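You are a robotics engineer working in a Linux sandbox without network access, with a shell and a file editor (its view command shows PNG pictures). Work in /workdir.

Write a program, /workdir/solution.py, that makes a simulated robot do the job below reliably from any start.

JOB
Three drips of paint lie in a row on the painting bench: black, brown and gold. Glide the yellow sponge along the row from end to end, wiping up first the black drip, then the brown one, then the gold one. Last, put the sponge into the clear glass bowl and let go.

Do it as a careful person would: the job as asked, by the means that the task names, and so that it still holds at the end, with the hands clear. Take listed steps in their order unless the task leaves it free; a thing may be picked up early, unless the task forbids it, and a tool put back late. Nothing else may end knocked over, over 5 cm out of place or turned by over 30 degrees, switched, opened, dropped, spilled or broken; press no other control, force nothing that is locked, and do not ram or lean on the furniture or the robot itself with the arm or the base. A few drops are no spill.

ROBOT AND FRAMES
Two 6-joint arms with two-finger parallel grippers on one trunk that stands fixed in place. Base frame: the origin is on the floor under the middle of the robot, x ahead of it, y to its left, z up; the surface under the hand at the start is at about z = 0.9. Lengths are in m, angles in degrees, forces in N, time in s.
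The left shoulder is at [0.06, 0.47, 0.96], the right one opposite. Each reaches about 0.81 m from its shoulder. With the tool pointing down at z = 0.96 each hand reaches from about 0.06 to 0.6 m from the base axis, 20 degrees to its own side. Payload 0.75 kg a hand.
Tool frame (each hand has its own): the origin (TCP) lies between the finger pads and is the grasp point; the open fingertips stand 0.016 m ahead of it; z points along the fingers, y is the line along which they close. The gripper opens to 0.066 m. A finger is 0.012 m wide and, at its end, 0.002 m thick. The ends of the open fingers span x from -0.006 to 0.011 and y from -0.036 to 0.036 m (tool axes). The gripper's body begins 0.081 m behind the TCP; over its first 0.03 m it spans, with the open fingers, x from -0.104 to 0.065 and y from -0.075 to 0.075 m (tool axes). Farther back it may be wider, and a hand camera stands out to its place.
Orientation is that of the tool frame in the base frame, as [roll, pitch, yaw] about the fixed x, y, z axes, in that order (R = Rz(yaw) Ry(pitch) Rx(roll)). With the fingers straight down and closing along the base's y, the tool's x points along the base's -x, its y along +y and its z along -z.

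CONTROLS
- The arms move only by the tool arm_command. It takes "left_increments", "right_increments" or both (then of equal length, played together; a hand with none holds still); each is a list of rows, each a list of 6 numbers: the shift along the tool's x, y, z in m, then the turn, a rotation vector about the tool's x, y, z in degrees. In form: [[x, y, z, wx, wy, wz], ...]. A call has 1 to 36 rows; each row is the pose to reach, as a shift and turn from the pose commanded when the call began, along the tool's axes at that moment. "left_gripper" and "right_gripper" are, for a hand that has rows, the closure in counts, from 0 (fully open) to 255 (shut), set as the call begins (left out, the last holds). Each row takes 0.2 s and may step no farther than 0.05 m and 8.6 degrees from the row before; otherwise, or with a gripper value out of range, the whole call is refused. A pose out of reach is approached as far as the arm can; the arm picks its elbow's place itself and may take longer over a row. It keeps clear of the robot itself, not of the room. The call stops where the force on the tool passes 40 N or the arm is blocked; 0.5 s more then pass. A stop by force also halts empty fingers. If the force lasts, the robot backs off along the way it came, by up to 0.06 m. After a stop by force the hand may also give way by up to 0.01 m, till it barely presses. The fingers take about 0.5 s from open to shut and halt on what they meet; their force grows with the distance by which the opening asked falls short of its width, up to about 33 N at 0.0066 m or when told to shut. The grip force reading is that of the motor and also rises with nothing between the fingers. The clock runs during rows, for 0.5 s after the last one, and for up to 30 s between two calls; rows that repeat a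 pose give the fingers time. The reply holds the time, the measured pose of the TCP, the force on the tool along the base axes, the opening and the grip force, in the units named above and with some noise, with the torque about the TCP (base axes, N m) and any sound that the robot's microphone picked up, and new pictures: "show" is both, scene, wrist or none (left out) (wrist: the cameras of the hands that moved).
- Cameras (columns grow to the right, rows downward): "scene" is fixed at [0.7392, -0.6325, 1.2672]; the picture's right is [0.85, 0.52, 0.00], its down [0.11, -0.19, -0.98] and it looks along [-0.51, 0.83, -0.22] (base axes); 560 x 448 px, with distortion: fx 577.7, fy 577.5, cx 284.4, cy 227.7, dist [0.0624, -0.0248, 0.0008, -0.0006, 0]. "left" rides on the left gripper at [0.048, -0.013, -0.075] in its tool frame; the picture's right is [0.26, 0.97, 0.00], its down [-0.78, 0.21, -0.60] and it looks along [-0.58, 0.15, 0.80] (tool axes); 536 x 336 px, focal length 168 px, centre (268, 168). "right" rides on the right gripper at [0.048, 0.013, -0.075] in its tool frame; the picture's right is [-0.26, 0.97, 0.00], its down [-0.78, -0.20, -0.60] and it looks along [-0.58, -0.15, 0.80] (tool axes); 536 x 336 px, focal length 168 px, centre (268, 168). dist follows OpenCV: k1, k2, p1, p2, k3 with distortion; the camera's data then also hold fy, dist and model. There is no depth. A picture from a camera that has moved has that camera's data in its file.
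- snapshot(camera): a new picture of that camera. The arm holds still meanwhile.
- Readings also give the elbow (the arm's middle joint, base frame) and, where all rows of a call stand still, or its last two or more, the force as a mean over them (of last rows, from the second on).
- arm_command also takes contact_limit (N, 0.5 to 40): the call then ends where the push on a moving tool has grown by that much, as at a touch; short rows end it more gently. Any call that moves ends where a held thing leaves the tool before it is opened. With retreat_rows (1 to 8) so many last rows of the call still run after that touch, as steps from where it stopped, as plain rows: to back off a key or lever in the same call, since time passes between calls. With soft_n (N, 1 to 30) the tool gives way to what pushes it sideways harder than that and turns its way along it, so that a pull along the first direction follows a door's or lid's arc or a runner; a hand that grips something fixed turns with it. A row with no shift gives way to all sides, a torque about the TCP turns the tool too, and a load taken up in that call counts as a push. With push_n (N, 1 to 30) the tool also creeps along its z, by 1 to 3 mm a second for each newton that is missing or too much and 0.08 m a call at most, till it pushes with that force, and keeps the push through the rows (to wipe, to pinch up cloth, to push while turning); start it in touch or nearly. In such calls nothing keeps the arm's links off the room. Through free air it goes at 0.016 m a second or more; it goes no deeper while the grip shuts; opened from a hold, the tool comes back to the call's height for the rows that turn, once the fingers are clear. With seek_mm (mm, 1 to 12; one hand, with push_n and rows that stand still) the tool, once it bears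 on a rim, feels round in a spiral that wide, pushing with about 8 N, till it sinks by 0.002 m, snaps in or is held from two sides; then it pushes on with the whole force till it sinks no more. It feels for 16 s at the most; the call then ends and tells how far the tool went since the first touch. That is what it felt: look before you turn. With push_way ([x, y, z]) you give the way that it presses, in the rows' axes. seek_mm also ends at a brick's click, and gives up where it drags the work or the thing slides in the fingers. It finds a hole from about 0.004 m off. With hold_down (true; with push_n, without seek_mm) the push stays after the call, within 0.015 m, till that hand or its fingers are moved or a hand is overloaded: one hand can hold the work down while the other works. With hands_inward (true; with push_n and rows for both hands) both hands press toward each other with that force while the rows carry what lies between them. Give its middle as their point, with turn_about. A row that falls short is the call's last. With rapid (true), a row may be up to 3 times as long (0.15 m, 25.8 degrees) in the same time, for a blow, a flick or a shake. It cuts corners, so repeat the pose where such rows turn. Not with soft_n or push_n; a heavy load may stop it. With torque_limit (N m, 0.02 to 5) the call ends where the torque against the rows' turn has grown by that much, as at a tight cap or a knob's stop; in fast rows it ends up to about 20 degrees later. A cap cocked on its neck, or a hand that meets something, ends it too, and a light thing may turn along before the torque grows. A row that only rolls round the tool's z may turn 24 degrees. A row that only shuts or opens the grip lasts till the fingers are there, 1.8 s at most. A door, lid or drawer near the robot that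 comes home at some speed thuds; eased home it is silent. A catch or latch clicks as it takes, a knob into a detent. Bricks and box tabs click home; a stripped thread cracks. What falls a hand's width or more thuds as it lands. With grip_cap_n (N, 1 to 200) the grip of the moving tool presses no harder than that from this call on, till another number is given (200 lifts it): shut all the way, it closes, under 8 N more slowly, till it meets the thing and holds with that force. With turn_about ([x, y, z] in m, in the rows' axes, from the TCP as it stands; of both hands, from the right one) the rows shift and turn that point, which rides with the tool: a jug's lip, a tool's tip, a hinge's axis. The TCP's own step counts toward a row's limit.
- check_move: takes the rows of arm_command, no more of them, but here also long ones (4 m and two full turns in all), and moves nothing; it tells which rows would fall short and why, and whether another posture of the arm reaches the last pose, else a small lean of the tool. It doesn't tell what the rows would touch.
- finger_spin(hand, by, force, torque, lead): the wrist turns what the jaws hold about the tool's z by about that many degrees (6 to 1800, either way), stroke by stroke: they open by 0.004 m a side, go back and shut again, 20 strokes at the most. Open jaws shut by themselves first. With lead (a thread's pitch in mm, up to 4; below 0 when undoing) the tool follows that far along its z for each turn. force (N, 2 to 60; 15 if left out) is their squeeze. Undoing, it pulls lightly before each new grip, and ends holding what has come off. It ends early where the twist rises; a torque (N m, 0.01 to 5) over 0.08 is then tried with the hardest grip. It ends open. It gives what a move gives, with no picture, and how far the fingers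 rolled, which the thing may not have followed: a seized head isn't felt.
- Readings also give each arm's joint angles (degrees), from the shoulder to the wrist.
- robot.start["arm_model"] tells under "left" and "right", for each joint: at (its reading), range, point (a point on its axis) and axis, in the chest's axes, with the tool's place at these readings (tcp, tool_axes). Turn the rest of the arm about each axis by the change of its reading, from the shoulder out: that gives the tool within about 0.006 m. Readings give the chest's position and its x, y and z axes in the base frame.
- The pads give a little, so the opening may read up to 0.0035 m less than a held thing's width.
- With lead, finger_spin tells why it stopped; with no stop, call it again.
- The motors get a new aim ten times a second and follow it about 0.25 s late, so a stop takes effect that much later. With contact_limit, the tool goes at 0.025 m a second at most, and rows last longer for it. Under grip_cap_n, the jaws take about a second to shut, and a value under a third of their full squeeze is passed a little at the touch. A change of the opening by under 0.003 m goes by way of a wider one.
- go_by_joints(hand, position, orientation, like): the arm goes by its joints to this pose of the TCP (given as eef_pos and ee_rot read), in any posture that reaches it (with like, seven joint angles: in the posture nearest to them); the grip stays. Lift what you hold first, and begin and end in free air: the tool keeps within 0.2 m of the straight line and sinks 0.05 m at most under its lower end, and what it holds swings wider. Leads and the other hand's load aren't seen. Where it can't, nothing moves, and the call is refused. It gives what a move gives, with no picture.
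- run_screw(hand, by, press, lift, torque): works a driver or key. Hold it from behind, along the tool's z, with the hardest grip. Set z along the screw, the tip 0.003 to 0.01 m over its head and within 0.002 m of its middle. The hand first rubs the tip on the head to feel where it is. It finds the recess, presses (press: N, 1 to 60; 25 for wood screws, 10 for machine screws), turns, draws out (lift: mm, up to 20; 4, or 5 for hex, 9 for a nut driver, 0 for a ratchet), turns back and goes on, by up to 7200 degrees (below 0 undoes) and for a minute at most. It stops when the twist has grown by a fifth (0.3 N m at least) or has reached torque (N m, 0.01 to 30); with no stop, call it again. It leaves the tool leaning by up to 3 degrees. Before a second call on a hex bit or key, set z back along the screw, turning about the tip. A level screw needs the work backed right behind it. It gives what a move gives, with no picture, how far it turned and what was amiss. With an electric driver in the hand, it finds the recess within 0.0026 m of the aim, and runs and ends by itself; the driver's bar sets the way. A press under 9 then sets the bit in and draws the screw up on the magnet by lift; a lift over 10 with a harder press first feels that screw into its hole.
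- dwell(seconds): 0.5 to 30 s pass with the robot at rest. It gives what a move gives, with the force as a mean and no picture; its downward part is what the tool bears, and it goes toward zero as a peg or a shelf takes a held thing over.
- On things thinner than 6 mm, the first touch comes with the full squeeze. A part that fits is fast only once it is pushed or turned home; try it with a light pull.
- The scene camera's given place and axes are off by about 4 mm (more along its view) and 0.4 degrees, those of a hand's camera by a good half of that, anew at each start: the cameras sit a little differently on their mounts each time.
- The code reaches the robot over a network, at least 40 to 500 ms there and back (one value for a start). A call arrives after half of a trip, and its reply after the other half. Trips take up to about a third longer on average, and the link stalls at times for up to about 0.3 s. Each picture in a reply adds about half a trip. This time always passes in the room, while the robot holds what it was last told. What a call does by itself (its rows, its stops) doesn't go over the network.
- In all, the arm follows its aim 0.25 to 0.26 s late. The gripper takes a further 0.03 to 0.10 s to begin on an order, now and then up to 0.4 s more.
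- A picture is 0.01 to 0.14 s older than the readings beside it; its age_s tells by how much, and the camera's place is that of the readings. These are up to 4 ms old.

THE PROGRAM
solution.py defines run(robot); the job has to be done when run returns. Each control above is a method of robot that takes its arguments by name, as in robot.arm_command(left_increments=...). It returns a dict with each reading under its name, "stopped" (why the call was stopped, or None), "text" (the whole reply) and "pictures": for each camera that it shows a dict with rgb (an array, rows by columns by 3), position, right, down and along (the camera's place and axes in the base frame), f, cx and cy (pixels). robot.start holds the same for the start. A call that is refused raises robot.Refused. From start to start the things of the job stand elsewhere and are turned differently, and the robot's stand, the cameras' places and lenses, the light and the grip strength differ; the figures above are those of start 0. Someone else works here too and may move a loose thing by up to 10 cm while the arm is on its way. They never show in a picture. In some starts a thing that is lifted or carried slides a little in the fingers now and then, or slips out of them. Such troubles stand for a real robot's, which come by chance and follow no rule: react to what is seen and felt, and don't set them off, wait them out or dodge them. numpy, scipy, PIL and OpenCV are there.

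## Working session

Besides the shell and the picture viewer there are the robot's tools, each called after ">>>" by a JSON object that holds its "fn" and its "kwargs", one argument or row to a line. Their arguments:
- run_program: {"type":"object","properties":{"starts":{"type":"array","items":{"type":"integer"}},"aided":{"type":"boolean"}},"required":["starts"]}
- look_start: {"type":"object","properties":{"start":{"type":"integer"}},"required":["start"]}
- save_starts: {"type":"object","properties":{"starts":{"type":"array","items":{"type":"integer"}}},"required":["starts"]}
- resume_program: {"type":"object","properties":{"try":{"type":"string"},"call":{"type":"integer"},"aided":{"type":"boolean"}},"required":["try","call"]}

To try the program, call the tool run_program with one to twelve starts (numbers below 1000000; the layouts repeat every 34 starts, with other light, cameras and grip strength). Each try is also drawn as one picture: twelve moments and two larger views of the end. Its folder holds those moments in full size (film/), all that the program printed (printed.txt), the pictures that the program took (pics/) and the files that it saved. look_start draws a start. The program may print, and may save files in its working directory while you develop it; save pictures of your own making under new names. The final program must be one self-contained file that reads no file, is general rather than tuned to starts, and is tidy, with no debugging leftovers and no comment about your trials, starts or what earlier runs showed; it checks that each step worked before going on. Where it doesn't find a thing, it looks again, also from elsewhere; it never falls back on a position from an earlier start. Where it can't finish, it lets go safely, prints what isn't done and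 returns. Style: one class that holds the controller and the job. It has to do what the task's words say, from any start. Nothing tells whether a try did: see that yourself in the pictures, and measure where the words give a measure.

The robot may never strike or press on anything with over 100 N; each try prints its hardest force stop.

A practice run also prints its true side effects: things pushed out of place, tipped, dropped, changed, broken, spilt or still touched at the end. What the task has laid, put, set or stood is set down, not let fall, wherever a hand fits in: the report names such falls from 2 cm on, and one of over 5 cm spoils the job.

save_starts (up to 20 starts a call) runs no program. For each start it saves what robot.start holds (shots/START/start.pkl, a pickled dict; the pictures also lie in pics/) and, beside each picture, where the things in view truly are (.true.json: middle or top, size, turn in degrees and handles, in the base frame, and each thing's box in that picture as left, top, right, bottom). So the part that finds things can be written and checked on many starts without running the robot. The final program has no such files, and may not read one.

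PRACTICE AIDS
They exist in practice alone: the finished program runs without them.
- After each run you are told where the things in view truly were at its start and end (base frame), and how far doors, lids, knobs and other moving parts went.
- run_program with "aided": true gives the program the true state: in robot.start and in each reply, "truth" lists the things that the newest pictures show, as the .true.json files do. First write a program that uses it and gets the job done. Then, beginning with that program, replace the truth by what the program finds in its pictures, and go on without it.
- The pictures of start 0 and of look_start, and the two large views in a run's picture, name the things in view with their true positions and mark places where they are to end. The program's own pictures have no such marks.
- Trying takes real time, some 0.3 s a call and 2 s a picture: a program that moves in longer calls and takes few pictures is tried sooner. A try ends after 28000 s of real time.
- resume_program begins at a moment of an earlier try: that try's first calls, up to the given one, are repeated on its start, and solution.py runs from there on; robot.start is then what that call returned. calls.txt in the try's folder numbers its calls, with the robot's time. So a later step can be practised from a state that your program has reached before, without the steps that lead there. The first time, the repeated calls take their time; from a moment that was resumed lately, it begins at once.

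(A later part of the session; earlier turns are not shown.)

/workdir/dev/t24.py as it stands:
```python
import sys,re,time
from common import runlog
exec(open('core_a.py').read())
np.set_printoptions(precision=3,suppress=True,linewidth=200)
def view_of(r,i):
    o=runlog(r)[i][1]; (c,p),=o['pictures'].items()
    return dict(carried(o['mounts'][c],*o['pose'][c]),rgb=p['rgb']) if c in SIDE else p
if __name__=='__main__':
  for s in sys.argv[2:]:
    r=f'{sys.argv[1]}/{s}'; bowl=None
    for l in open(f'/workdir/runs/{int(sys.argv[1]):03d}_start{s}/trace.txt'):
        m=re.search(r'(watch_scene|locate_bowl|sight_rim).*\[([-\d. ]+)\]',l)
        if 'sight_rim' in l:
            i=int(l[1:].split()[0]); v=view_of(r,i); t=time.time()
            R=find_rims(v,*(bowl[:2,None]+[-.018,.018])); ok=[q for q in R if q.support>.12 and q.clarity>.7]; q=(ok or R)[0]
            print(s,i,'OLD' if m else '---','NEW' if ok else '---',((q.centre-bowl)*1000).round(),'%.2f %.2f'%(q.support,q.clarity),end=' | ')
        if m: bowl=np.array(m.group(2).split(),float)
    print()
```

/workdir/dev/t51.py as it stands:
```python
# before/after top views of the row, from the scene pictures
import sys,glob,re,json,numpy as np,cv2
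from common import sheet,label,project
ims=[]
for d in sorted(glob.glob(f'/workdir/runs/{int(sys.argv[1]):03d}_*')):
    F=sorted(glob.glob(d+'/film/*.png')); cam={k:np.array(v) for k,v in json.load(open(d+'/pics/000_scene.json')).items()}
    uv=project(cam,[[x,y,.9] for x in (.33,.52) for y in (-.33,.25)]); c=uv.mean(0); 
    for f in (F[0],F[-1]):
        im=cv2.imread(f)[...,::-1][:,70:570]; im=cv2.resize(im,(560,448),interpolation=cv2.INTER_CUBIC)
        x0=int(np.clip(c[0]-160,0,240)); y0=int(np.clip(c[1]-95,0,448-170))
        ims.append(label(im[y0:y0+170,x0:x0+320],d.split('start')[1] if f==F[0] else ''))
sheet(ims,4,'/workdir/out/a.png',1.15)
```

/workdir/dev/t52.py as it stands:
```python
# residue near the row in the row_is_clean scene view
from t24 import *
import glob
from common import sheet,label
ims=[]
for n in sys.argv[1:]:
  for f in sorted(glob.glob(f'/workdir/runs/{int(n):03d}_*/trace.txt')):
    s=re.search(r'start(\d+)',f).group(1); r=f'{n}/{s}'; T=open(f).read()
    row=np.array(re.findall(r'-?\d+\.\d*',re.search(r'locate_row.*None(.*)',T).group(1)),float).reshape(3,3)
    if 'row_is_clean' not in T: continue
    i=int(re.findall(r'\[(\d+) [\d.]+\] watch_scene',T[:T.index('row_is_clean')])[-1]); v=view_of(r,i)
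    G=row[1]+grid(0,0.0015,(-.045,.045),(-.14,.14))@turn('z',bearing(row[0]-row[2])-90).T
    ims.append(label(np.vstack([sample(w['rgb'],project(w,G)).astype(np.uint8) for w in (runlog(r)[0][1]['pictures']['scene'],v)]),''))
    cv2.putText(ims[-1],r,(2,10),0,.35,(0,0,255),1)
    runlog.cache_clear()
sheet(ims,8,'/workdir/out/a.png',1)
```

```bash
cd /workdir/dev; n=$(ls ../runs | tail -1 | cut -c1-3); echo $n; python3 t41.py $n; python3 t62.py $n | cut -c1-100 | tail -n +10; python3 t52.py 56 57 $n
```

```text
058
188182:ooooo l0_+ r50_G-24_+C r0B+oI
196:o l0_+ r50_G-24_+C r0B+oI
198:o0+ l35X l35__+G-12Xa+ l40X l40_G-21_0+C r0B+oI
500000:o+ l35X l35__+G-9X l35_G-28_+C r0B0+oI
500022:o l0_+ r40_G-36^+C r0B0+oI
500024:o l45^G-28_+C r0B+oI
058/188182 42 l0  z0.943/0.929 46/4.5 46/5 46/4 46/4 46/5 46/5 46/5 46/5 46/5 46/5
058/188182 80 r50 G z0.941/0.927 53/4.5 53/5 53/4 53/4 53/4 53/4 53/5 53/4 53/5 53/4 45/4 45/5 46/9
058/188182 134 r0  z0.945/0.927 46/4.4 46/4 46/4 46/5 46/5 46/4 46/4 46/4 46/4 46/5 46/4 46/5
058/196 27 l0  z0.940/0.925 47/4.5 47/5 47/4 47/4 47/5 47/5 47/5 47/5 48/5 48/4
058/196 65 r50 G z0.942/0.926 51/4.5 51/4 51/5 51/5 51/4 51/5 51/5 51/5 51/5 51/5 52/6 52/6 51/6
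058/196 117 r0  z0.951/0.93 45/4.7 45/4 45/4 45/5 45/5 45/5 45/4 45/4 45/4 45/4 45/5 45/5
058/198 54 l35  z0.942/0.928 49/4.5 49/5 49/4 49/4 49/5 49/4 49/5 49/4 49/4 49/4 49/5 49/4 49/4 49/5
058/198 115 l40 G z0.940/0.929 50/5.1 50/5 50/5 50/4 50/5 50/5 50/5 49/5 49/5 49/5 49/5 50/6
058/198 172 r0  z0.953/0.932 44/4.6 44/4 44/5 44/4 44/4 44/5 44/5 44/4 44/5 44/4 44/5
058/500000 52 l35  z0.941/0.929 50/4.1 50/4 50/4 50/4 50/4 50/5 50/4 50/5 50/4 50/4 50/4 50/5 50/5 5
058/500000 92 l35 G z0.953/0.931 48/3.9 48/4 48/5 48/4 48/4 48/4 48/4 48/4 48/5 49/5 49/5 48/6
058/500000 141 r0  z0.943/0.925 46/4.7 46/4 46/4 46/5 46/4 46/4 46/4 46/4 46/4 46/4 46/4 46/4
058/500022 25 l0  z0.947/0.93 50/3.7 48/4 48/4 48/4 48/4 48/4 48/4 48/5 48/4 48/4
058/500022 62 r40 G z0.950/0.934 52/4.0 52/4 52/4 52/4 52/4 52/4 52/4 52/4 52/4 52/4 52/4 52/5 50/4 
058/500022 116 r0  z0.941/0.928 50/3.8 50/5 50/4 50/4 50/4 50/5 50/4 50/4 50/4 50/4 50/4 50/4
058/500024 25 l45 G z0.945/0.932 52/4.5 52/4 50/4 50/5 50/5 50/5 50/4 50/5 50/5 50/5 50/6 50/6
058/500024 76 r0  z0.944/0.928 45/4.3 45/4 45/5 45/4 45/5 45/5 45/4 45/5 45/4 45/5 45/5 45/5
```

View /workdir/out/a.png

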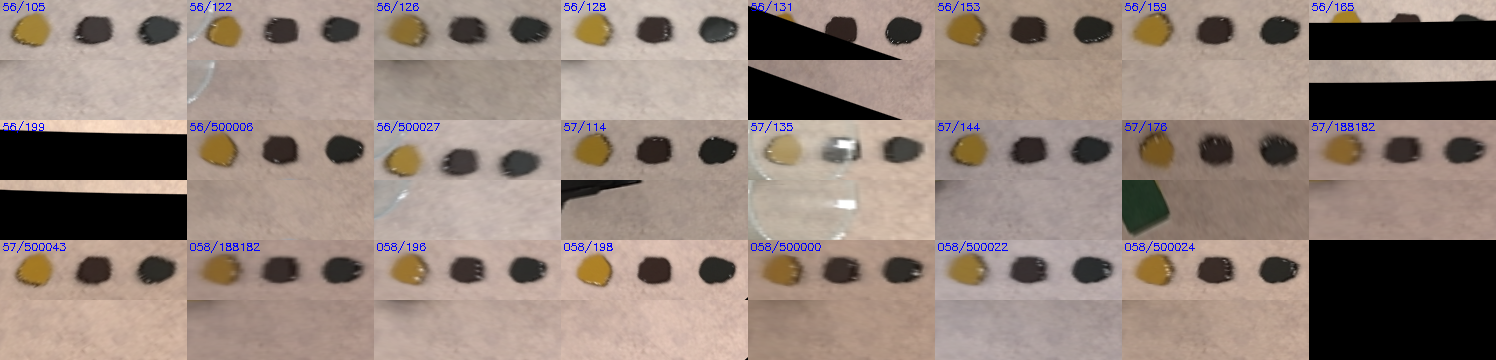

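```bash
cd /workdir/dev; cat core_a.py core_b.py > ../solution.py; md5sum ../solution.py; tail -3 ../solution.py
```

```text
8d09642f179abe29ae51b869d949afb2  ../solution.py

def run(robot):
    WipingJob(robot).run()
```

>>> {"fn": "run_program", "kwargs": {
  "starts": [772822,222738,430361,336266,27404,405799,465648,188317,165733,297308,75987,373131]
}}

```text
start 772822: the program ran to its end; ended at 126 s after 107 calls; force stops 0; side effects: none; picture: runs/059_start772822/film.png
truly, at the start (base frame, m): sponge middle [0.49, 0.38, 0.916]; glass test bowl middle [0.43, -0.193, 0.94], turned 24.0 degrees; blue mould plunger middle [0.64, 0.155, 0.932], turned -90.0 degrees; kitchen scale tare button middle [0.614, -0.175, 0.919], slid to -0.0 (shut 0.0, open 0.002)
truly, at the end (base frame, m): sponge middle [0.43, -0.193, 0.941]; glass test bowl middle [0.43, -0.193, 0.94], turned 24.0 degrees
truly, parts that move: kitchen scale tare button slides from 0 (shut) to 2 (open) mm: -0 at the start, -0 to -0 on the way, -0 at the end; turntable plate turns from 0 (shut) to 360 (open) degrees: 0 at the start, 0 to 0 on the way, 0 at the end; dial turns from 0 (shut) to 355 (open) degrees: 0 at the start, 0 to 0 on the way, 0 at the end

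start 222738: the program ran to its end; ended at 164 s after 139 calls; force stops 0; side effects: none; picture: runs/059_start222738/film.png
truly, at the start (base frame, m): sponge middle [0.395, 0.254, 0.916]; glass test bowl middle [0.462, -0.312, 0.94], turned 117.0 degrees; blue mould plunger middle [0.64, 0.105, 0.932], turned -90.0 degrees; kitchen scale tare button middle [0.614, -0.225, 0.919], slid to -0.0 (shut 0.0, open 0.002)
truly, at the end (base frame, m): sponge middle [0.462, -0.312, 0.941]; glass test bowl middle [0.462, -0.312, 0.94], turned 117.0 degrees
truly, parts that move: kitchen scale tare button slides from 0 (shut) to 2 (open) mm: -0 at the start, -0 to -0 on the way, -0 at the end; dial turns from 0 (shut) to 355 (open) degrees: 0 at the start, 0 to 0 on the way, 0 at the end

start 430361: the program ran to its end; ended at 170 s after 130 calls; force stops 0; side effects: none; picture: runs/059_start430361/film.png
truly, at the start (base frame, m): sponge middle [0.469, 0.351, 0.916]; glass test bowl middle [0.495, -0.31, 0.94], turned 83.0 degrees; kitchen scale tare button middle [0.614, -0.175, 0.919], slid to -0.0 (shut 0.0, open 0.002)
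truly, at the end (base frame, m): sponge middle [0.494, -0.31, 0.94]; glass test bowl middle [0.495, -0.31, 0.94], turned 83.0 degrees
truly, parts that move: kitchen scale tare button slides from 0 (shut) to 2 (open) mm: -0 at the start, -0 to -0 on the way, -0 at the end; turntable plate turns from 0 (shut) to 360 (open) degrees: 0 at the start, 0 to 0 on the way, 0 at the end; dial turns from 0 (shut) to 355 (open) degrees: 0 at the start, 0 to 0 on the way, 0 at the end

start 336266: the program ran to its end; ended at 190 s after 134 calls; force stops 0; side effects: none; picture: runs/059_start336266/film.png
truly, at the start (base frame, m): sponge middle [0.351, 0.188, 0.916]; glass test bowl middle [0.402, -0.381, 0.94], turned 150.0 degrees; mint green paintbrush middle [0.587, 0.555, 0.904], turned -12.0 degrees; kitchen scale tare button middle [0.564, -0.275, 0.919], slid to -0.0 (shut 0.0, open 0.002)
truly, at the end (base frame, m): sponge middle [0.401, -0.381, 0.941]; glass test bowl middle [0.402, -0.381, 0.94], turned 150.0 degrees; shower steamer middle [0.63, -0.575, 0.921], turned -90.0 degrees; pink weighing bowl middle [0.65, -0.405, 0.926], turned -90.0 degrees; shower steamer middle [0.63, -0.65, 0.921], turned -90.0 degrees
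truly, parts that move: kitchen scale tare button slides from 0 (shut) to 2 (open) mm: -0 at the start, -0 to -0 on the way, -0 at the end; dial turns from 0 (shut) to 355 (open) degrees: 0 at the start, 0 to 0 on the way, 0 at the end

start 27404: the program ran to its end; ended at 110 s after 98 calls; force stops 0; side effects: none; picture: runs/059_start27404/film.png
truly, at the start (base frame, m): sponge middle [0.462, 0.218, 0.916]; glass test bowl middle [0.307, -0.183, 0.94], turned 100.0 degrees; blue mould plunger middle [0.59, 0.105, 0.932], turned -90.0 degrees; kitchen scale tare button middle [0.564, -0.225, 0.919], slid to -0.0 (shut 0.0, open 0.002); teaspoon middle [0.605, -0.035, 0.907], turned -6.0 degrees
truly, at the end (base frame, m): sponge middle [0.306, -0.183, 0.941]; glass test bowl middle [0.307, -0.183, 0.94], turned 100.0 degrees; shower steamer middle [0.63, -0.525, 0.921], turned -90.0 degrees; shower steamer middle [0.63, -0.6, 0.921], turned -90.0 degrees; kitchen scale tare button middle [0.564, -0.225, 0.919], slid to -0.0 (shut 0.0, open 0.002); pink weighing bowl middle [0.65, -0.355, 0.926], turned -90.0 degrees
truly, parts that move: kitchen scale tare button slides from 0 (shut) to 2 (open) mm: -0 at the start, -0 to -0 on the way, -0 at the end; dial turns from 0 (shut) to 355 (open) degrees: 0 at the start, 0 to 0 on the way, 0 at the end

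start 405799: the program ran to its end; ended at 117 s after 110 calls; force stops 1, the hardest at 40 N; side effects: none; picture: runs/059_start405799/film.png
truly, at the start (base frame, m): sponge middle [0.285, 0.113, 0.916]; glass test bowl middle [0.331, -0.284, 0.94], turned 150.0 degrees; kitchen scale tare button middle [0.564, -0.275, 0.919], slid to -0.0 (shut 0.0, open 0.002); mint green paintbrush middle [0.587, 0.555, 0.904], turned -12.0 degrees; teaspoon middle [0.605, -0.085, 0.907], turned -6.0 degrees; kitchen scale middle [0.65, -0.22, 0.909], turned -90.0 degrees; blue mould plunger middle [0.59, 0.055, 0.932], turned -90.0 degrees
truly, at the end (base frame, m): sponge middle [0.334, -0.283, 0.939]; glass test bowl middle [0.331, -0.284, 0.94], turned 150.0 degrees; mint green paintbrush middle [0.587, 0.555, 0.904], turned -12.0 degrees; kitchen scale tare button middle [0.564, -0.275, 0.919], slid to -0.0 (shut 0.0, open 0.002); shower steamer middle [0.63, -0.575, 0.921], turned -90.0 degrees; pink weighing bowl middle [0.65, -0.405, 0.926], turned -90.0 degrees; shower steamer middle [0.63, -0.65, 0.921], turned -90.0 degrees
truly, parts that move: kitchen scale tare button slides from 0 (shut) to 2 (open) mm: -0 at the start, -0 to -0 on the way, -0 at the end; dial turns from 0 (shut) to 355 (open) degrees: 0 at the start, 0 to 0 on the way, 0 at the end

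start 465648: the program ran to its end; ended at 151 s after 137 calls; force stops 0; side effects: none; picture: runs/059_start465648/film.png
truly, at the start (base frame, m): sponge middle [0.345, 0.217, 0.916]; glass test bowl middle [0.361, -0.349, 0.94], turned 76.0 degrees; kitchen scale tare button middle [0.564, -0.325, 0.919], slid to -0.0 (shut 0.0, open 0.002); mint green paintbrush middle [0.587, 0.505, 0.904], turned -12.0 degrees; teaspoon middle [0.605, -0.135, 0.907], turned -6.0 degrees; blue mould plunger middle [0.59, 0.005, 0.932], turned -90.0 degrees; kitchen scale middle [0.65, -0.27, 0.909], turned -90.0 degrees
truly, at the end (base frame, m): sponge middle [0.361, -0.349, 0.943]; glass test bowl middle [0.361, -0.349, 0.94], turned 76.0 degrees; mint green paintbrush middle [0.587, 0.505, 0.904], turned -12.0 degrees; kitchen scale tare button middle [0.564, -0.325, 0.919], slid to -0.0 (shut 0.0, open 0.002); pink weighing bowl middle [0.65, -0.455, 0.926], turned -90.0 degrees; shower steamer middle [0.63, -0.625, 0.921], turned -90.0 degrees
truly, parts that move: kitchen scale tare button slides from 0 (shut) to 2 (open) mm: -0 at the start, -0 to -0 on the way, -0 at the end; turntable plate turns from 0 (shut) to 360 (open) degrees: 0 at the start, 0 to 0 on the way, 0 at the end; dial turns from 0 (shut) to 355 (open) degrees: 0 at the start, 0 to 0 on the way, 0 at the end

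start 188317: the program ran to its end; ended at 142 s after 106 calls; force stops 0; side effects: none; picture: runs/059_start188317/film.png
truly, at the start (base frame, m): sponge middle [0.483, 0.3, 0.916]; glass test bowl middle [0.302, -0.182, 0.94], turned -87.0 degrees; blue mould plunger middle [0.59, 0.205, 0.932], turned -90.0 degrees; shower steamer middle [0.63, -0.5, 0.921], turned -90.0 degrees; shower steamer middle [0.63, -0.425, 0.921], turned -90.0 degrees; blue mould sleeve middle [0.65, 0.31, 0.937], turned -90.0 degrees; teaspoon middle [0.605, 0.065, 0.907], turned -6.0 degrees
truly, at the end (base frame, m): sponge middle [0.299, -0.18, 0.937]; glass test bowl middle [0.302, -0.182, 0.94], turned -87.0 degrees; shower steamer middle [0.63, -0.5, 0.921], turned -90.0 degrees; shower steamer middle [0.63, -0.425, 0.921], turned -90.0 degrees; blue mould sleeve middle [0.65, 0.31, 0.937], turned -90.0 degrees
truly, parts that move: turntable plate turns from 0 (shut) to 360 (open) degrees: 0 at the start, 0 to 0 on the way, 0 at the end; kitchen scale tare button slides from 0 (shut) to 2 (open) mm: -0 at the start, -0 to -0 on the way, -0 at the end; dial turns from 0 (shut) to 355 (open) degrees: 0 at the start, 0 to 0 on the way, 0 at the end

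start 165733: the program ran to its end; ended at 109 s after 101 calls; force stops 0; side effects: none; picture: runs/059_start165733/film.png
truly, at the start (base frame, m): sponge middle [0.454, 0.348, 0.916]; glass test bowl middle [0.412, -0.284, 0.94], turned 170.0 degrees; blue mould plunger middle [0.64, 0.155, 0.932], turned -90.0 degrees; shower steamer middle [0.68, -0.475, 0.921], turned -90.0 degrees
truly, at the end (base frame, m): sponge middle [0.412, -0.284, 0.941]; glass test bowl middle [0.412, -0.284, 0.94], turned 170.0 degrees
truly, parts that move: kitchen scale tare button slides from 0 (shut) to 2 (open) mm: -0 at the start, -0 to -0 on the way, -0 at the end; turntable plate turns from 0 (shut) to 360 (open) degrees: 0 at the start, 0 to 0 on the way, 0 at the end; dial turns from 0 (shut) to 355 (open) degrees: 0 at the start, 0 to 0 on the way, 0 at the end

start 297308: the program ran to its end; ended at 143 s after 108 calls; force stops 0; side effects: none; picture: runs/059_start297308/film.png
truly, at the start (base frame, m): sponge middle [0.478, 0.314, 0.916]; glass test bowl middle [0.322, -0.305, 0.94], turned -6.0 degrees; kitchen scale tare button middle [0.564, -0.225, 0.919], slid to -0.0 (shut 0.0, open 0.002); blue mould plunger middle [0.59, 0.105, 0.932], turned -90.0 degrees
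truly, at the end (base frame, m): sponge middle [0.324, -0.308, 0.94]; glass test bowl middle [0.324, -0.308, 0.94], turned -6.0 degrees; shower steamer middle [0.63, -0.525, 0.921], turned -90.0 degrees; shower steamer middle [0.63, -0.6, 0.921], turned -90.0 degrees; kitchen scale tare button middle [0.564, -0.225, 0.919], slid to -0.0 (shut 0.0, open 0.002); pink weighing bowl middle [0.65, -0.355, 0.926], turned -90.0 degrees
truly, parts that move: kitchen scale tare button slides from 0 (shut) to 2 (open) mm: -0 at the start, -0 to -0 on the way, -0 at the end; dial turns from 0 (shut) to 355 (open) degrees: 0 at the start, 0 to 0 on the way, 0 at the end

start 75987: the program ran to its end; ended at 146 s after 134 calls; force stops 0; side effects: none; picture: runs/059_start75987/film.png
truly, at the start (base frame, m): sponge middle [0.353, 0.324, 0.916]; glass test bowl middle [0.326, -0.168, 0.94], turned 169.0 degrees; blue mould plunger middle [0.59, 0.155, 0.932], turned -90.0 degrees; shower steamer middle [0.63, -0.475, 0.921], turned -90.0 degrees; shower steamer middle [0.63, -0.55, 0.921], turned -90.0 degrees; blue mould sleeve middle [0.65, 0.26, 0.937], turned -90.0 degrees
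truly, at the end (base frame, m): sponge middle [0.331, -0.168, 0.941]; glass test bowl middle [0.326, -0.168, 0.94], turned 169.0 degrees; shower steamer middle [0.63, -0.475, 0.921], turned -90.0 degrees; shower steamer middle [0.63, -0.55, 0.921], turned -90.0 degrees; mint green paintbrush middle [0.587, 0.655, 0.904], turned -12.0 degrees
truly, parts that move: kitchen scale tare button slides from 0 (shut) to 2 (open) mm: -0 at the start, -0 to -0 on the way, -0 at the end; turntable plate turns from 0 (shut) to 360 (open) degrees: 0 at the start, 0 to 0 on the way, 0 at the end; dial turns from 0 (shut) to 355 (open) degrees: 0 at the start, 0 to 0 on the way, 0 at the end

start 373131: the program ran to its end; ended at 165 s after 136 calls; force stops 1, the hardest at 40 N; side effects: none; picture: runs/059_start373131/film.png
truly, at the start (base frame, m): sponge middle [0.372, 0.213, 0.916]; glass test bowl middle [0.435, -0.377, 0.94], turned -111.0 degrees; kitchen scale tare button middle [0.614, -0.275, 0.919], slid to -0.0 (shut 0.0, open 0.002); blue mould plunger middle [0.64, 0.055, 0.932], turned -90.0 degrees
truly, at the end (base frame, m): sponge middle [0.435, -0.377, 0.943]; glass test bowl middle [0.435, -0.377, 0.94], turned -111.0 degrees; mint green paintbrush middle [0.637, 0.555, 0.904], turned -12.0 degrees; kitchen scale tare button middle [0.614, -0.275, 0.919], slid to -0.0 (shut 0.0, open 0.002)
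truly, parts that move: kitchen scale tare button slides from 0 (shut) to 2 (open) mm: -0 at the start, -0 to -0 on the way, -0 at the end; dial turns from 0 (shut) to 355 (open) degrees: 0 at the start, 0 to 0 on the way, 0 at the end
```

```bash
cd /workdir/dev; n=$(ls ../runs | tail -1 | cut -c1-3); echo $n; python3 t51.py $n
```

```text
059
```

View /workdir/out/a.png

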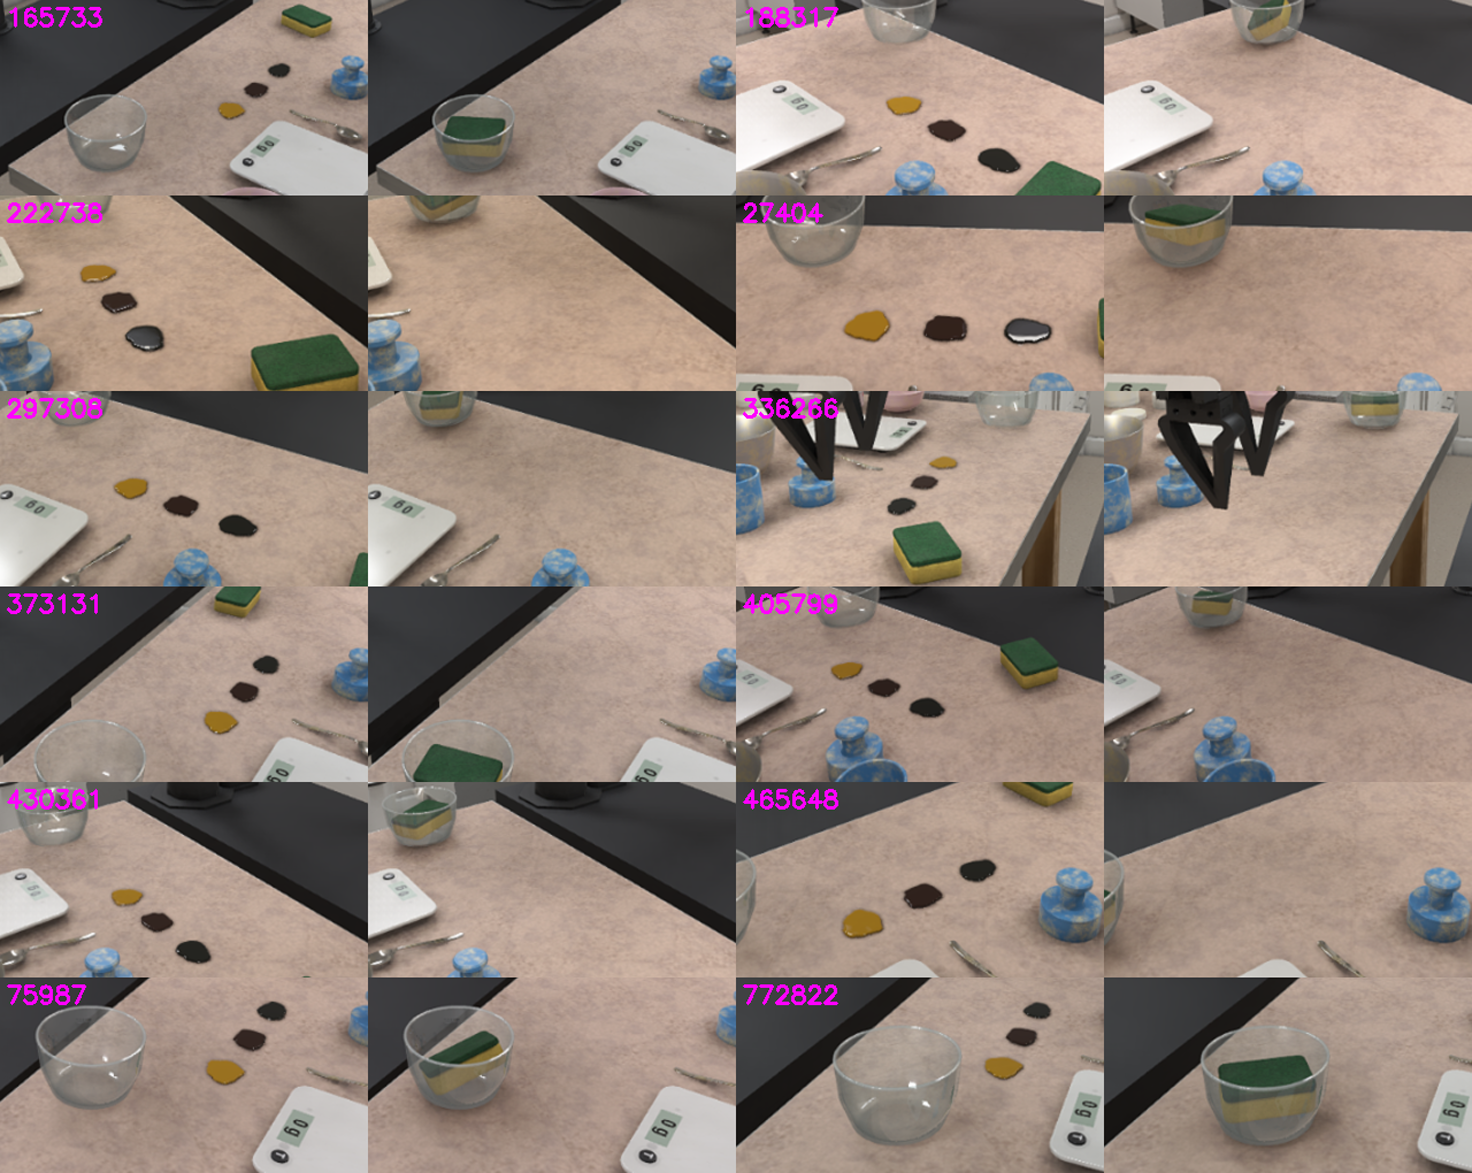

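```bash
cd /workdir; md5sum solution.py; cat dev/core_a.py dev/core_b.py | md5sum; wc -l solution.py; grep -n -i -E "truth|debug|imwrite|open\(|pickle|\.save|trial|start [0-9]" solution.py; python3 -c "import ast;t=ast.parse(open('solution.py').read());print([ (type(n).__name__,getattr(n,'name','')) for n in t.body if isinstance(n,(ast.ClassDef,ast.FunctionDef))])"
```

```text
8d09642f179abe29ae51b869d949afb2  solution.py
8d09642f179abe29ae51b869d949afb2  -
1142 solution.py
[('FunctionDef', 'unit'), ('FunctionDef', 'apart'), ('FunctionDef', 'wrap'), ('FunctionDef', 'bearing'), ('FunctionDef', 'turn'), ('FunctionDef', 'tool_axes'), ('FunctionDef', 'jacobian'), ('FunctionDef', 'grid'), ('FunctionDef', 'circle'), ('FunctionDef', 'sponge_shape'), ('FunctionDef', 'hand_shape'), ('FunctionDef', 'project'), ('FunctionDef', 'on_plane'), ('FunctionDef', 'sample'), ('FunctionDef', 'carried'), ('FunctionDef', 'calibrate_mount'), ('FunctionDef', 'colour_masks'), ('FunctionDef', 'tint'), ('FunctionDef', 'bare_bench'), ('FunctionDef', 'stands_on_bench'), ('FunctionDef', 'blobs'), ('FunctionDef', 'outline'), ('FunctionDef', 'hull_distance'), ('FunctionDef', 'fit_sponge'), ('FunctionDef', 'cut_outs'), ('FunctionDef', 'find_sponge'), ('FunctionDef', 'slide_along'), ('FunctionDef', 'rides_along'), ('FunctionDef', 'find_drips'), ('FunctionDef', 'find_row'), ('FunctionDef', 'find_specks'), ('FunctionDef', 'ridge_map'), ('FunctionDef', 'ridge'), ('FunctionDef', 'find_rims'), ('FunctionDef', 'find_bowls'), ('ClassDef', 'WipingJob'), ('FunctionDef', 'run')]
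```

>>> {"fn": "run_program", "kwargs": {
  "starts": [339127,914059,675313,656436,7160,667393,758700,791855,379849,76975,348726,399312]
}}

```text
start 339127: the program ran to its end; ended at 141 s after 106 calls; force stops 0; side effects: none; picture: runs/060_start339127/film.png
truly, at the start (base frame, m): sponge middle [0.361, 0.352, 0.916]; glass test bowl middle [0.36, -0.165, 0.94], turned -126.0 degrees; blue mould plunger middle [0.59, 0.205, 0.932], turned -90.0 degrees; shower steamer middle [0.63, -0.5, 0.921], turned -90.0 degrees; shower steamer middle [0.63, -0.425, 0.921], turned -90.0 degrees; teaspoon middle [0.605, 0.065, 0.907], turned -6.0 degrees; blue mould sleeve middle [0.65, 0.31, 0.937], turned -90.0 degrees
truly, at the end (base frame, m): sponge middle [0.359, -0.164, 0.941]; glass test bowl middle [0.36, -0.165, 0.94], turned -126.0 degrees; shower steamer middle [0.63, -0.5, 0.921], turned -90.0 degrees; shower steamer middle [0.63, -0.425, 0.921], turned -90.0 degrees
truly, parts that move: kitchen scale tare button slides from 0 (shut) to 2 (open) mm: -0 at the start, -0 to -0 on the way, -0 at the end; turntable plate turns from 0 (shut) to 360 (open) degrees: 0 at the start, 0 to 0 on the way, 0 at the end; dial turns from 0 (shut) to 355 (open) degrees: 0 at the start, 0 to 0 on the way, 0 at the end

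start 914059: the program ran to its end; ended at 126 s after 100 calls; force stops 0; side effects: none; picture: runs/060_start914059/film.png
truly, at the start (base frame, m): sponge middle [0.346, 0.296, 0.916]; glass test bowl middle [0.368, -0.177, 0.94], turned 14.0 degrees; blue mould plunger middle [0.59, 0.205, 0.932], turned -90.0 degrees; shower steamer middle [0.63, -0.5, 0.921], turned -90.0 degrees; shower steamer middle [0.63, -0.425, 0.921], turned -90.0 degrees; blue mould sleeve middle [0.65, 0.31, 0.937], turned -90.0 degrees
truly, at the end (base frame, m): sponge middle [0.368, -0.177, 0.941]; glass test bowl middle [0.368, -0.177, 0.94], turned 14.0 degrees; shower steamer middle [0.63, -0.5, 0.921], turned -90.0 degrees; shower steamer middle [0.63, -0.425, 0.921], turned -90.0 degrees
truly, parts that move: kitchen scale tare button slides from 0 (shut) to 2 (open) mm: -0 at the start, -0 to -0 on the way, -0 at the end; dial turns from 0 (shut) to 355 (open) degrees: 0 at the start, 0 to 0 on the way, 0 at the end

start 675313: the program ran to its end; ended at 193 s after 119 calls; force stops 0; side effects: sponge on the floor; picture: runs/060_start675313/film.png
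truly, at the start (base frame, m): sponge middle [0.589, 0.321, 0.916]; glass test bowl middle [0.471, -0.233, 0.94], turned -39.0 degrees
truly, at the end (base frame, m): glass test bowl middle [0.471, -0.233, 0.94], turned -39.0 degrees
truly, parts that move: kitchen scale tare button slides from 0 (shut) to 2 (open) mm: -0 at the start, -0 to -0 on the way, -0 at the end; turntable plate turns from 0 (shut) to 360 (open) degrees: 0 at the start, 0 to 0 on the way, 0 at the end; dial turns from 0 (shut) to 355 (open) degrees: 0 at the start, 0 to 0 on the way, 0 at the end
Not done: putting the sponge into the bowl (the sponge is nowhere to be seen).

start 656436: the program ran to its end; ended at 144 s after 137 calls; force stops 0; side effects: none; picture: runs/060_start656436/film.png
truly, at the start (base frame, m): sponge middle [0.394, 0.269, 0.916]; glass test bowl middle [0.383, -0.32, 0.94], turned 20.0 degrees; mint green paintbrush middle [0.587, 0.555, 0.904], turned -12.0 degrees; kitchen scale tare button middle [0.564, -0.275, 0.919], slid to -0.0 (shut 0.0, open 0.002); blue mould plunger middle [0.59, 0.055, 0.932], turned -90.0 degrees
truly, at the end (base frame, m): sponge middle [0.384, -0.32, 0.939]; glass test bowl middle [0.383, -0.32, 0.94], turned 20.0 degrees; kitchen scale tare button middle [0.564, -0.275, 0.919], slid to -0.0 (shut 0.0, open 0.002); shower steamer middle [0.63, -0.575, 0.921], turned -90.0 degrees; pink weighing bowl middle [0.65, -0.405, 0.926], turned -90.0 degrees
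truly, parts that move: kitchen scale tare button slides from 0 (shut) to 2 (open) mm: -0 at the start, -0 to -0 on the way, -0 at the end; turntable plate turns from 0 (shut) to 360 (open) degrees: 0 at the start, 0 to 0 on the way, 0 at the end; dial turns from 0 (shut) to 355 (open) degrees: 0 at the start, 0 to 0 on the way, 0 at the end

start 7160: the program ran to its end; ended at 132 s after 102 calls; force stops 0; side effects: none; picture: runs/060_start7160/film.png
truly, at the start (base frame, m): sponge middle [0.328, 0.255, 0.916]; glass test bowl middle [0.361, -0.345, 0.94], turned -142.0 degrees; blue mould plunger middle [0.59, 0.105, 0.932], turned -90.0 degrees; kitchen scale tare button middle [0.564, -0.225, 0.919], slid to -0.0 (shut 0.0, open 0.002)
truly, at the end (base frame, m): sponge middle [0.36, -0.344, 0.941]; glass test bowl middle [0.361, -0.345, 0.94], turned -142.0 degrees; mint green paintbrush middle [0.587, 0.605, 0.904], turned -12.0 degrees; shower steamer middle [0.63, -0.525, 0.921], turned -90.0 degrees; shower steamer middle [0.63, -0.6, 0.921], turned -90.0 degrees; kitchen scale tare button middle [0.564, -0.225, 0.919], slid to -0.0 (shut 0.0, open 0.002); pink weighing bowl middle [0.65, -0.355, 0.926], turned -90.0 degrees
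truly, parts that move: kitchen scale tare button slides from 0 (shut) to 2 (open) mm: -0 at the start, -0 to -0 on the way, -0 at the end; turntable plate turns from 0 (shut) to 360 (open) degrees: 0 at the start, 0 to 0 on the way, 0 at the end; dial turns from 0 (shut) to 355 (open) degrees: 0 at the start, 0 to 0 on the way, 0 at the end

start 667393: the program ran to its end; ended at 127 s after 110 calls; force stops 0; side effects: none; picture: runs/060_start667393/film.png
truly, at the start (base frame, m): sponge middle [0.526, 0.282, 0.916]; glass test bowl middle [0.479, -0.341, 0.94], turned 160.0 degrees; blue mould plunger middle [0.64, 0.105, 0.932], turned -90.0 degrees; kitchen scale tare button middle [0.614, -0.225, 0.919], slid to -0.0 (shut 0.0, open 0.002)
truly, at the end (base frame, m): sponge middle [0.48, -0.34, 0.941]; glass test bowl middle [0.479, -0.341, 0.94], turned 160.0 degrees
truly, parts that move: kitchen scale tare button slides from 0 (shut) to 2 (open) mm: -0 at the start, -0 to -0 on the way, -0 at the end; turntable plate turns from 0 (shut) to 360 (open) degrees: 0 at the start, 0 to 0 on the way, 0 at the end; dial turns from 0 (shut) to 355 (open) degrees: 0 at the start, 0 to 0 on the way, 0 at the end

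start 758700: the program ran to its end; ended at 140 s after 105 calls; force stops 0; side effects: none; picture: runs/060_start758700/film.png
truly, at the start (base frame, m): sponge middle [0.381, 0.256, 0.916]; glass test bowl middle [0.422, -0.335, 0.94], turned -152.0 degrees; kitchen scale tare button middle [0.564, -0.275, 0.919], slid to -0.0 (shut 0.0, open 0.002); blue mould plunger middle [0.59, 0.055, 0.932], turned -90.0 degrees; teaspoon middle [0.605, -0.085, 0.907], turned -6.0 degrees; kitchen scale middle [0.65, -0.22, 0.909], turned -90.0 degrees; blue mould sleeve middle [0.65, 0.16, 0.937], turned -90.0 degrees
truly, at the end (base frame, m): sponge middle [0.423, -0.337, 0.941]; glass test bowl middle [0.422, -0.335, 0.94], turned -152.0 degrees; mint green paintbrush middle [0.587, 0.555, 0.904], turned -12.0 degrees; kitchen scale tare button middle [0.564, -0.275, 0.919], slid to -0.0 (shut 0.0, open 0.002); shower steamer middle [0.63, -0.575, 0.921], turned -90.0 degrees; pink weighing bowl middle [0.65, -0.405, 0.926], turned -90.0 degrees
truly, parts that move: kitchen scale tare button slides from 0 (shut) to 2 (open) mm: -0 at the start, -0 to -0 on the way, -0 at the end; turntable plate turns from 0 (shut) to 360 (open) degrees: 0 at the start, 0 to 0 on the way, 0 at the end; dial turns from 0 (shut) to 355 (open) degrees: 0 at the start, 0 to 0 on the way, 0 at the end

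start 791855: the program ran to its end; ended at 177 s after 160 calls; force stops 0; side effects: none; picture: runs/060_start791855/film.png
truly, at the start (base frame, m): sponge middle [0.331, 0.168, 0.916]; glass test bowl middle [0.304, -0.222, 0.94], turned 6.0 degrees; blue mould plunger middle [0.59, 0.105, 0.932], turned -90.0 degrees; kitchen scale tare button middle [0.564, -0.225, 0.919], slid to -0.0 (shut 0.0, open 0.002)
truly, at the end (base frame, m): sponge middle [0.304, -0.222, 0.941]; glass test bowl middle [0.304, -0.222, 0.94], turned 6.0 degrees; shower steamer middle [0.63, -0.525, 0.921], turned -90.0 degrees; shower steamer middle [0.63, -0.6, 0.921], turned -90.0 degrees; kitchen scale tare button middle [0.564, -0.225, 0.919], slid to -0.0 (shut 0.0, open 0.002); pink weighing bowl middle [0.65, -0.355, 0.926], turned -90.0 degrees
truly, parts that move: kitchen scale tare button slides from 0 (shut) to 2 (open) mm: -0 at the start, -0 to -0 on the way, -0 at the end; dial turns from 0 (shut) to 355 (open) degrees: 0 at the start, 0 to 0 on the way, 0 at the end

start 379849: the program ran to its end; ended at 146 s after 103 calls; force stops 0; side effects: none; picture: runs/060_start379849/film.png
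truly, at the start (base frame, m): sponge middle [0.339, 0.24, 0.916]; glass test bowl middle [0.433, -0.32, 0.94], turned 168.0 degrees; blue mould plunger middle [0.59, 0.105, 0.932], turned -90.0 degrees; kitchen scale tare button middle [0.564, -0.225, 0.919], slid to -0.0 (shut 0.0, open 0.002)
truly, at the end (base frame, m): sponge middle [0.432, -0.32, 0.942]; glass test bowl middle [0.433, -0.32, 0.94], turned 168.0 degrees; shower steamer middle [0.63, -0.525, 0.921], turned -90.0 degrees; kitchen scale tare button middle [0.564, -0.225, 0.919], slid to -0.0 (shut 0.0, open 0.002); shower steamer middle [0.63, -0.6, 0.921], turned -90.0 degrees; pink weighing bowl middle [0.65, -0.355, 0.926], turned -90.0 degrees
truly, parts that move: kitchen scale tare button slides from 0 (shut) to 2 (open) mm: -0 at the start, -0 to -0 on the way, -0 at the end; dial turns from 0 (shut) to 355 (open) degrees: 0 at the start, 0 to 0 on the way, 0 at the end

start 76975: the program ran to its end; ended at 127 s after 114 calls; force stops 0; side effects: none; picture: runs/060_start76975/film.png
truly, at the start (base frame, m): sponge middle [0.41, 0.269, 0.916]; glass test bowl middle [0.424, -0.3, 0.94], turned 88.0 degrees; blue mould plunger middle [0.59, 0.105, 0.932], turned -90.0 degrees; kitchen scale tare button middle [0.564, -0.225, 0.919], slid to -0.0 (shut 0.0, open 0.002)
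truly, at the end (base frame, m): sponge middle [0.424, -0.3, 0.942]; glass test bowl middle [0.424, -0.3, 0.94], turned 88.0 degrees; mint green paintbrush middle [0.587, 0.605, 0.904], turned -12.0 degrees; shower steamer middle [0.63, -0.525, 0.921], turned -90.0 degrees; shower steamer middle [0.63, -0.6, 0.921], turned -90.0 degrees; kitchen scale tare button middle [0.564, -0.225, 0.919], slid to -0.0 (shut 0.0, open 0.002); pink weighing bowl middle [0.65, -0.355, 0.926], turned -90.0 degrees
truly, parts that move: kitchen scale tare button slides from 0 (shut) to 2 (open) mm: -0 at the start, -0 to -0 on the way, -0 at the end; turntable plate turns from 0 (shut) to 360 (open) degrees: 0 at the start, 0 to 0 on the way, 0 at the end; dial turns from 0 (shut) to 355 (open) degrees: 0 at the start, 0 to 0 on the way, 0 at the end

start 348726: the program ran to its end; ended at 135 s after 105 calls; force stops 0; side effects: none; picture: runs/060_start348726/film.png
truly, at the start (base frame, m): sponge middle [0.329, 0.201, 0.916]; glass test bowl middle [0.353, -0.124, 0.94], turned -84.0 degrees; blue mould plunger middle [0.59, 0.205, 0.932], turned -90.0 degrees; shower steamer middle [0.63, -0.5, 0.921], turned -90.0 degrees; shower steamer middle [0.63, -0.425, 0.921], turned -90.0 degrees; blue mould sleeve middle [0.65, 0.31, 0.937], turned -90.0 degrees; teaspoon middle [0.605, 0.065, 0.907], turned -6.0 degrees
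truly, at the end (base frame, m): sponge middle [0.356, -0.122, 0.938]; glass test bowl middle [0.354, -0.123, 0.94], turned -83.0 degrees; shower steamer middle [0.63, -0.5, 0.921], turned -90.0 degrees; shower steamer middle [0.63, -0.425, 0.921], turned -90.0 degrees
truly, parts that move: kitchen scale tare button slides from 0 (shut) to 2 (open) mm: -0 at the start, -0 to -0 on the way, -0 at the end; dial turns from 0 (shut) to 355 (open) degrees: 0 at the start, 0 to 0 on the way, 0 at the end

start 399312: the program ran to its end; ended at 121 s after 111 calls; force stops 0; side effects: none; picture: runs/060_start399312/film.png
truly, at the start (base frame, m): sponge middle [0.481, 0.275, 0.916]; glass test bowl middle [0.426, -0.284, 0.94], turned -93.0 degrees; kitchen scale tare button middle [0.614, -0.175, 0.919], slid to -0.0 (shut 0.0, open 0.002); blue mould plunger middle [0.64, 0.155, 0.932], turned -90.0 degrees
truly, at the end (base frame, m): sponge middle [0.428, -0.285, 0.939]; glass test bowl middle [0.426, -0.284, 0.94], turned -93.0 degrees
truly, parts that move: kitchen scale tare button slides from 0 (shut) to 2 (open) mm: -0 at the start, -0 to -0 on the way, -0 at the end; dial turns from 0 (shut) to 355 (open) degrees: 0 at the start, 0 to 0 on the way, 0 at the end
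```

View /workdir/runs/060_start675313/film.png

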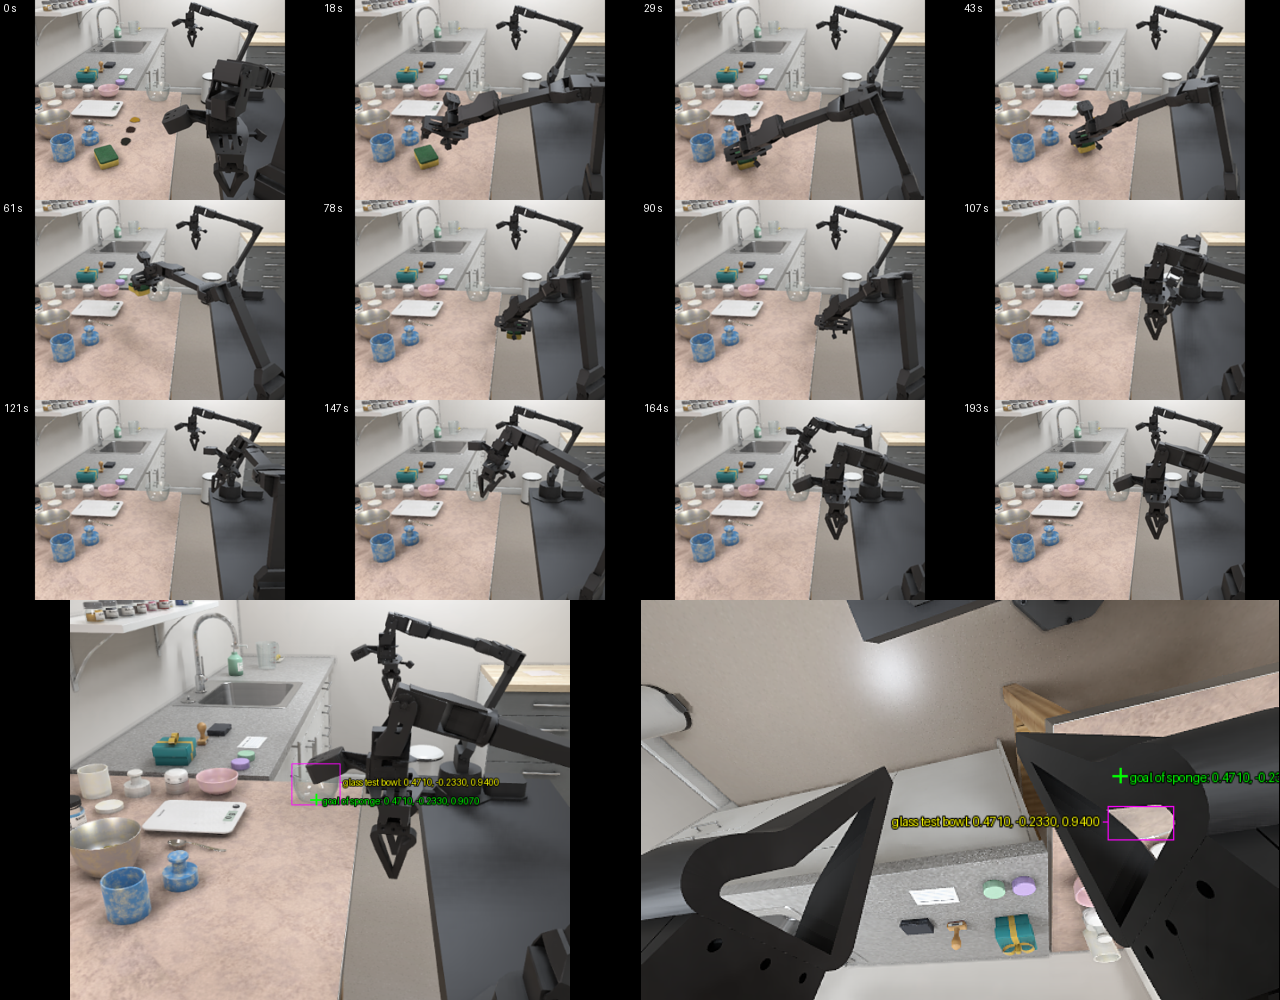

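```bash
cd /workdir; cat runs/060_start675313/printed.txt; cut -c1-220 runs/060_start675313/calls.txt; ls runs/060_start675313/pics | grep png | tr '\n' ' '
```

```text
Not done: putting the sponge into the bowl (the sponge is nowhere to be seen).
1 2.6 s arm_command
2 3.7 s arm_command
3 6.0 s arm_command
4 7.1 s arm_command
5 7.4 s snapshot
6 11.6 s arm_command
7 12.7 s arm_command
8 16.4 s arm_command
9 17.6 s arm_command
10 18.0 s snapshot
11 19.6 s arm_command
12 20.7 s arm_command
13 21.1 s snapshot
14 22.7 s arm_command
15 23.8 s arm_command
16 25.1 s arm_command
17 26.2 s arm_command
18 27.6 s arm_command
19 28.9 s arm_command
20 29.3 s snapshot
21 30.6 s arm_command
22 31.7 s arm_command
23 33.6 s arm_command
24 35.0 s dwell
25 36.5 s arm_command
26 37.7 s arm_command
27 38.1 s snapshot
28 39.6 s arm_command
29 41.1 s arm_command
30 42.2 s arm_command
31 43.3 s arm_command
32 44.4 s arm_command
33 46.5 s arm_command
34 48.5 s arm_command
35 50.0 s arm_command
36 54.9 s arm_command
37 56.1 s arm_command
38 57.1 s arm_command
39 59.7 s arm_command
40 61.0 s arm_command
41 63.8 s arm_command
42 65.7 s arm_command
43 66.8 s arm_command
44 67.8 s arm_command
45 69.9 s arm_command
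46 72.0 s arm_command
47 74.1 s arm_command
48 76.1 s arm_command
49 78.2 s arm_command
50 80.3 s arm_command
51 82.4 s arm_command
52 84.4 s arm_command
53 85.5 s arm_command
54 86.6 s arm_command
55 87.9 s arm_command
56 89.2 s dwell
57 90.3 s arm_command
58 90.7 s snapshot
59 92.2 s arm_command
60 92.6 s snapshot
61 94.5 s arm_command
62 99.2 s arm_command
63 100.3 s arm_command
64 100.7 s snapshot
65 105.5 s arm_command
66 107.2 s arm_command
67 107.6 s snapshot
68 108.9 s snapshot
69 111.1 s arm_command
70 115.2 s arm_command
71 116.3 s arm_command
72 120.0 s arm_command
73 121.0 s arm_command
74 121.4 s snapshot
75 124.3 s arm_command
76 125.4 s arm_command
77 125.8 s snapshot
78 128.7 s arm_command
79 129.8 s arm_command
80 130.1 s snapshot
81 134.3 s arm_command
82 135.4 s arm_command
83 138.3 s arm_command
84 139.4 s arm_command
85 139.8 s snapshot
86 143.2 s arm_command
87 144.4 s arm_command
88 146.7 s arm_command
89 147.7 s arm_command
90 148.1 s snapshot
91 150.3 s arm_command
92 151.5 s arm_command
93 151.9 s snapshot
94 155.6 s arm_command
95 156.7 s arm_command
96 157.1 s snapshot
97 159.9 s arm_command
98 161.0 s arm_command
99 164.1 s arm_command
100 165.2 s arm_command
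101 165.6 s snapshot
102 168.0 s arm_command
103 169.2 s arm_command
104 169.5 s snapshot
105 171.8 s arm_command
106 172.9 s arm_command
107 173.2 s snapshot
108 176.1 s arm_command
109 177.2 s arm_command
110 179.5 s arm_command
111 180.6 s arm_command
112 181.0 s snapshot
113 183.6 s arm_command
114 184.7 s arm_command
115 187.1 s arm_command
116 188.1 s arm_command
117 188.5 s snapshot
118 191.4 s arm_command
119 192.5 s arm_command
000_left.png 000_right.png 000_scene.png 006_right.png 013_left.png 016_left.png 025_left.png 033_scene.png 073_left.png 075_left.png 080_scene.png 084_right.png 085_scene.png 092_left.png 096_left.png 100_left.png 106_right.png 112_left.png 115_left.png 119_left.png 125_right.png 128_right.png 132_right.png 137_left.png 143_right.png 
```

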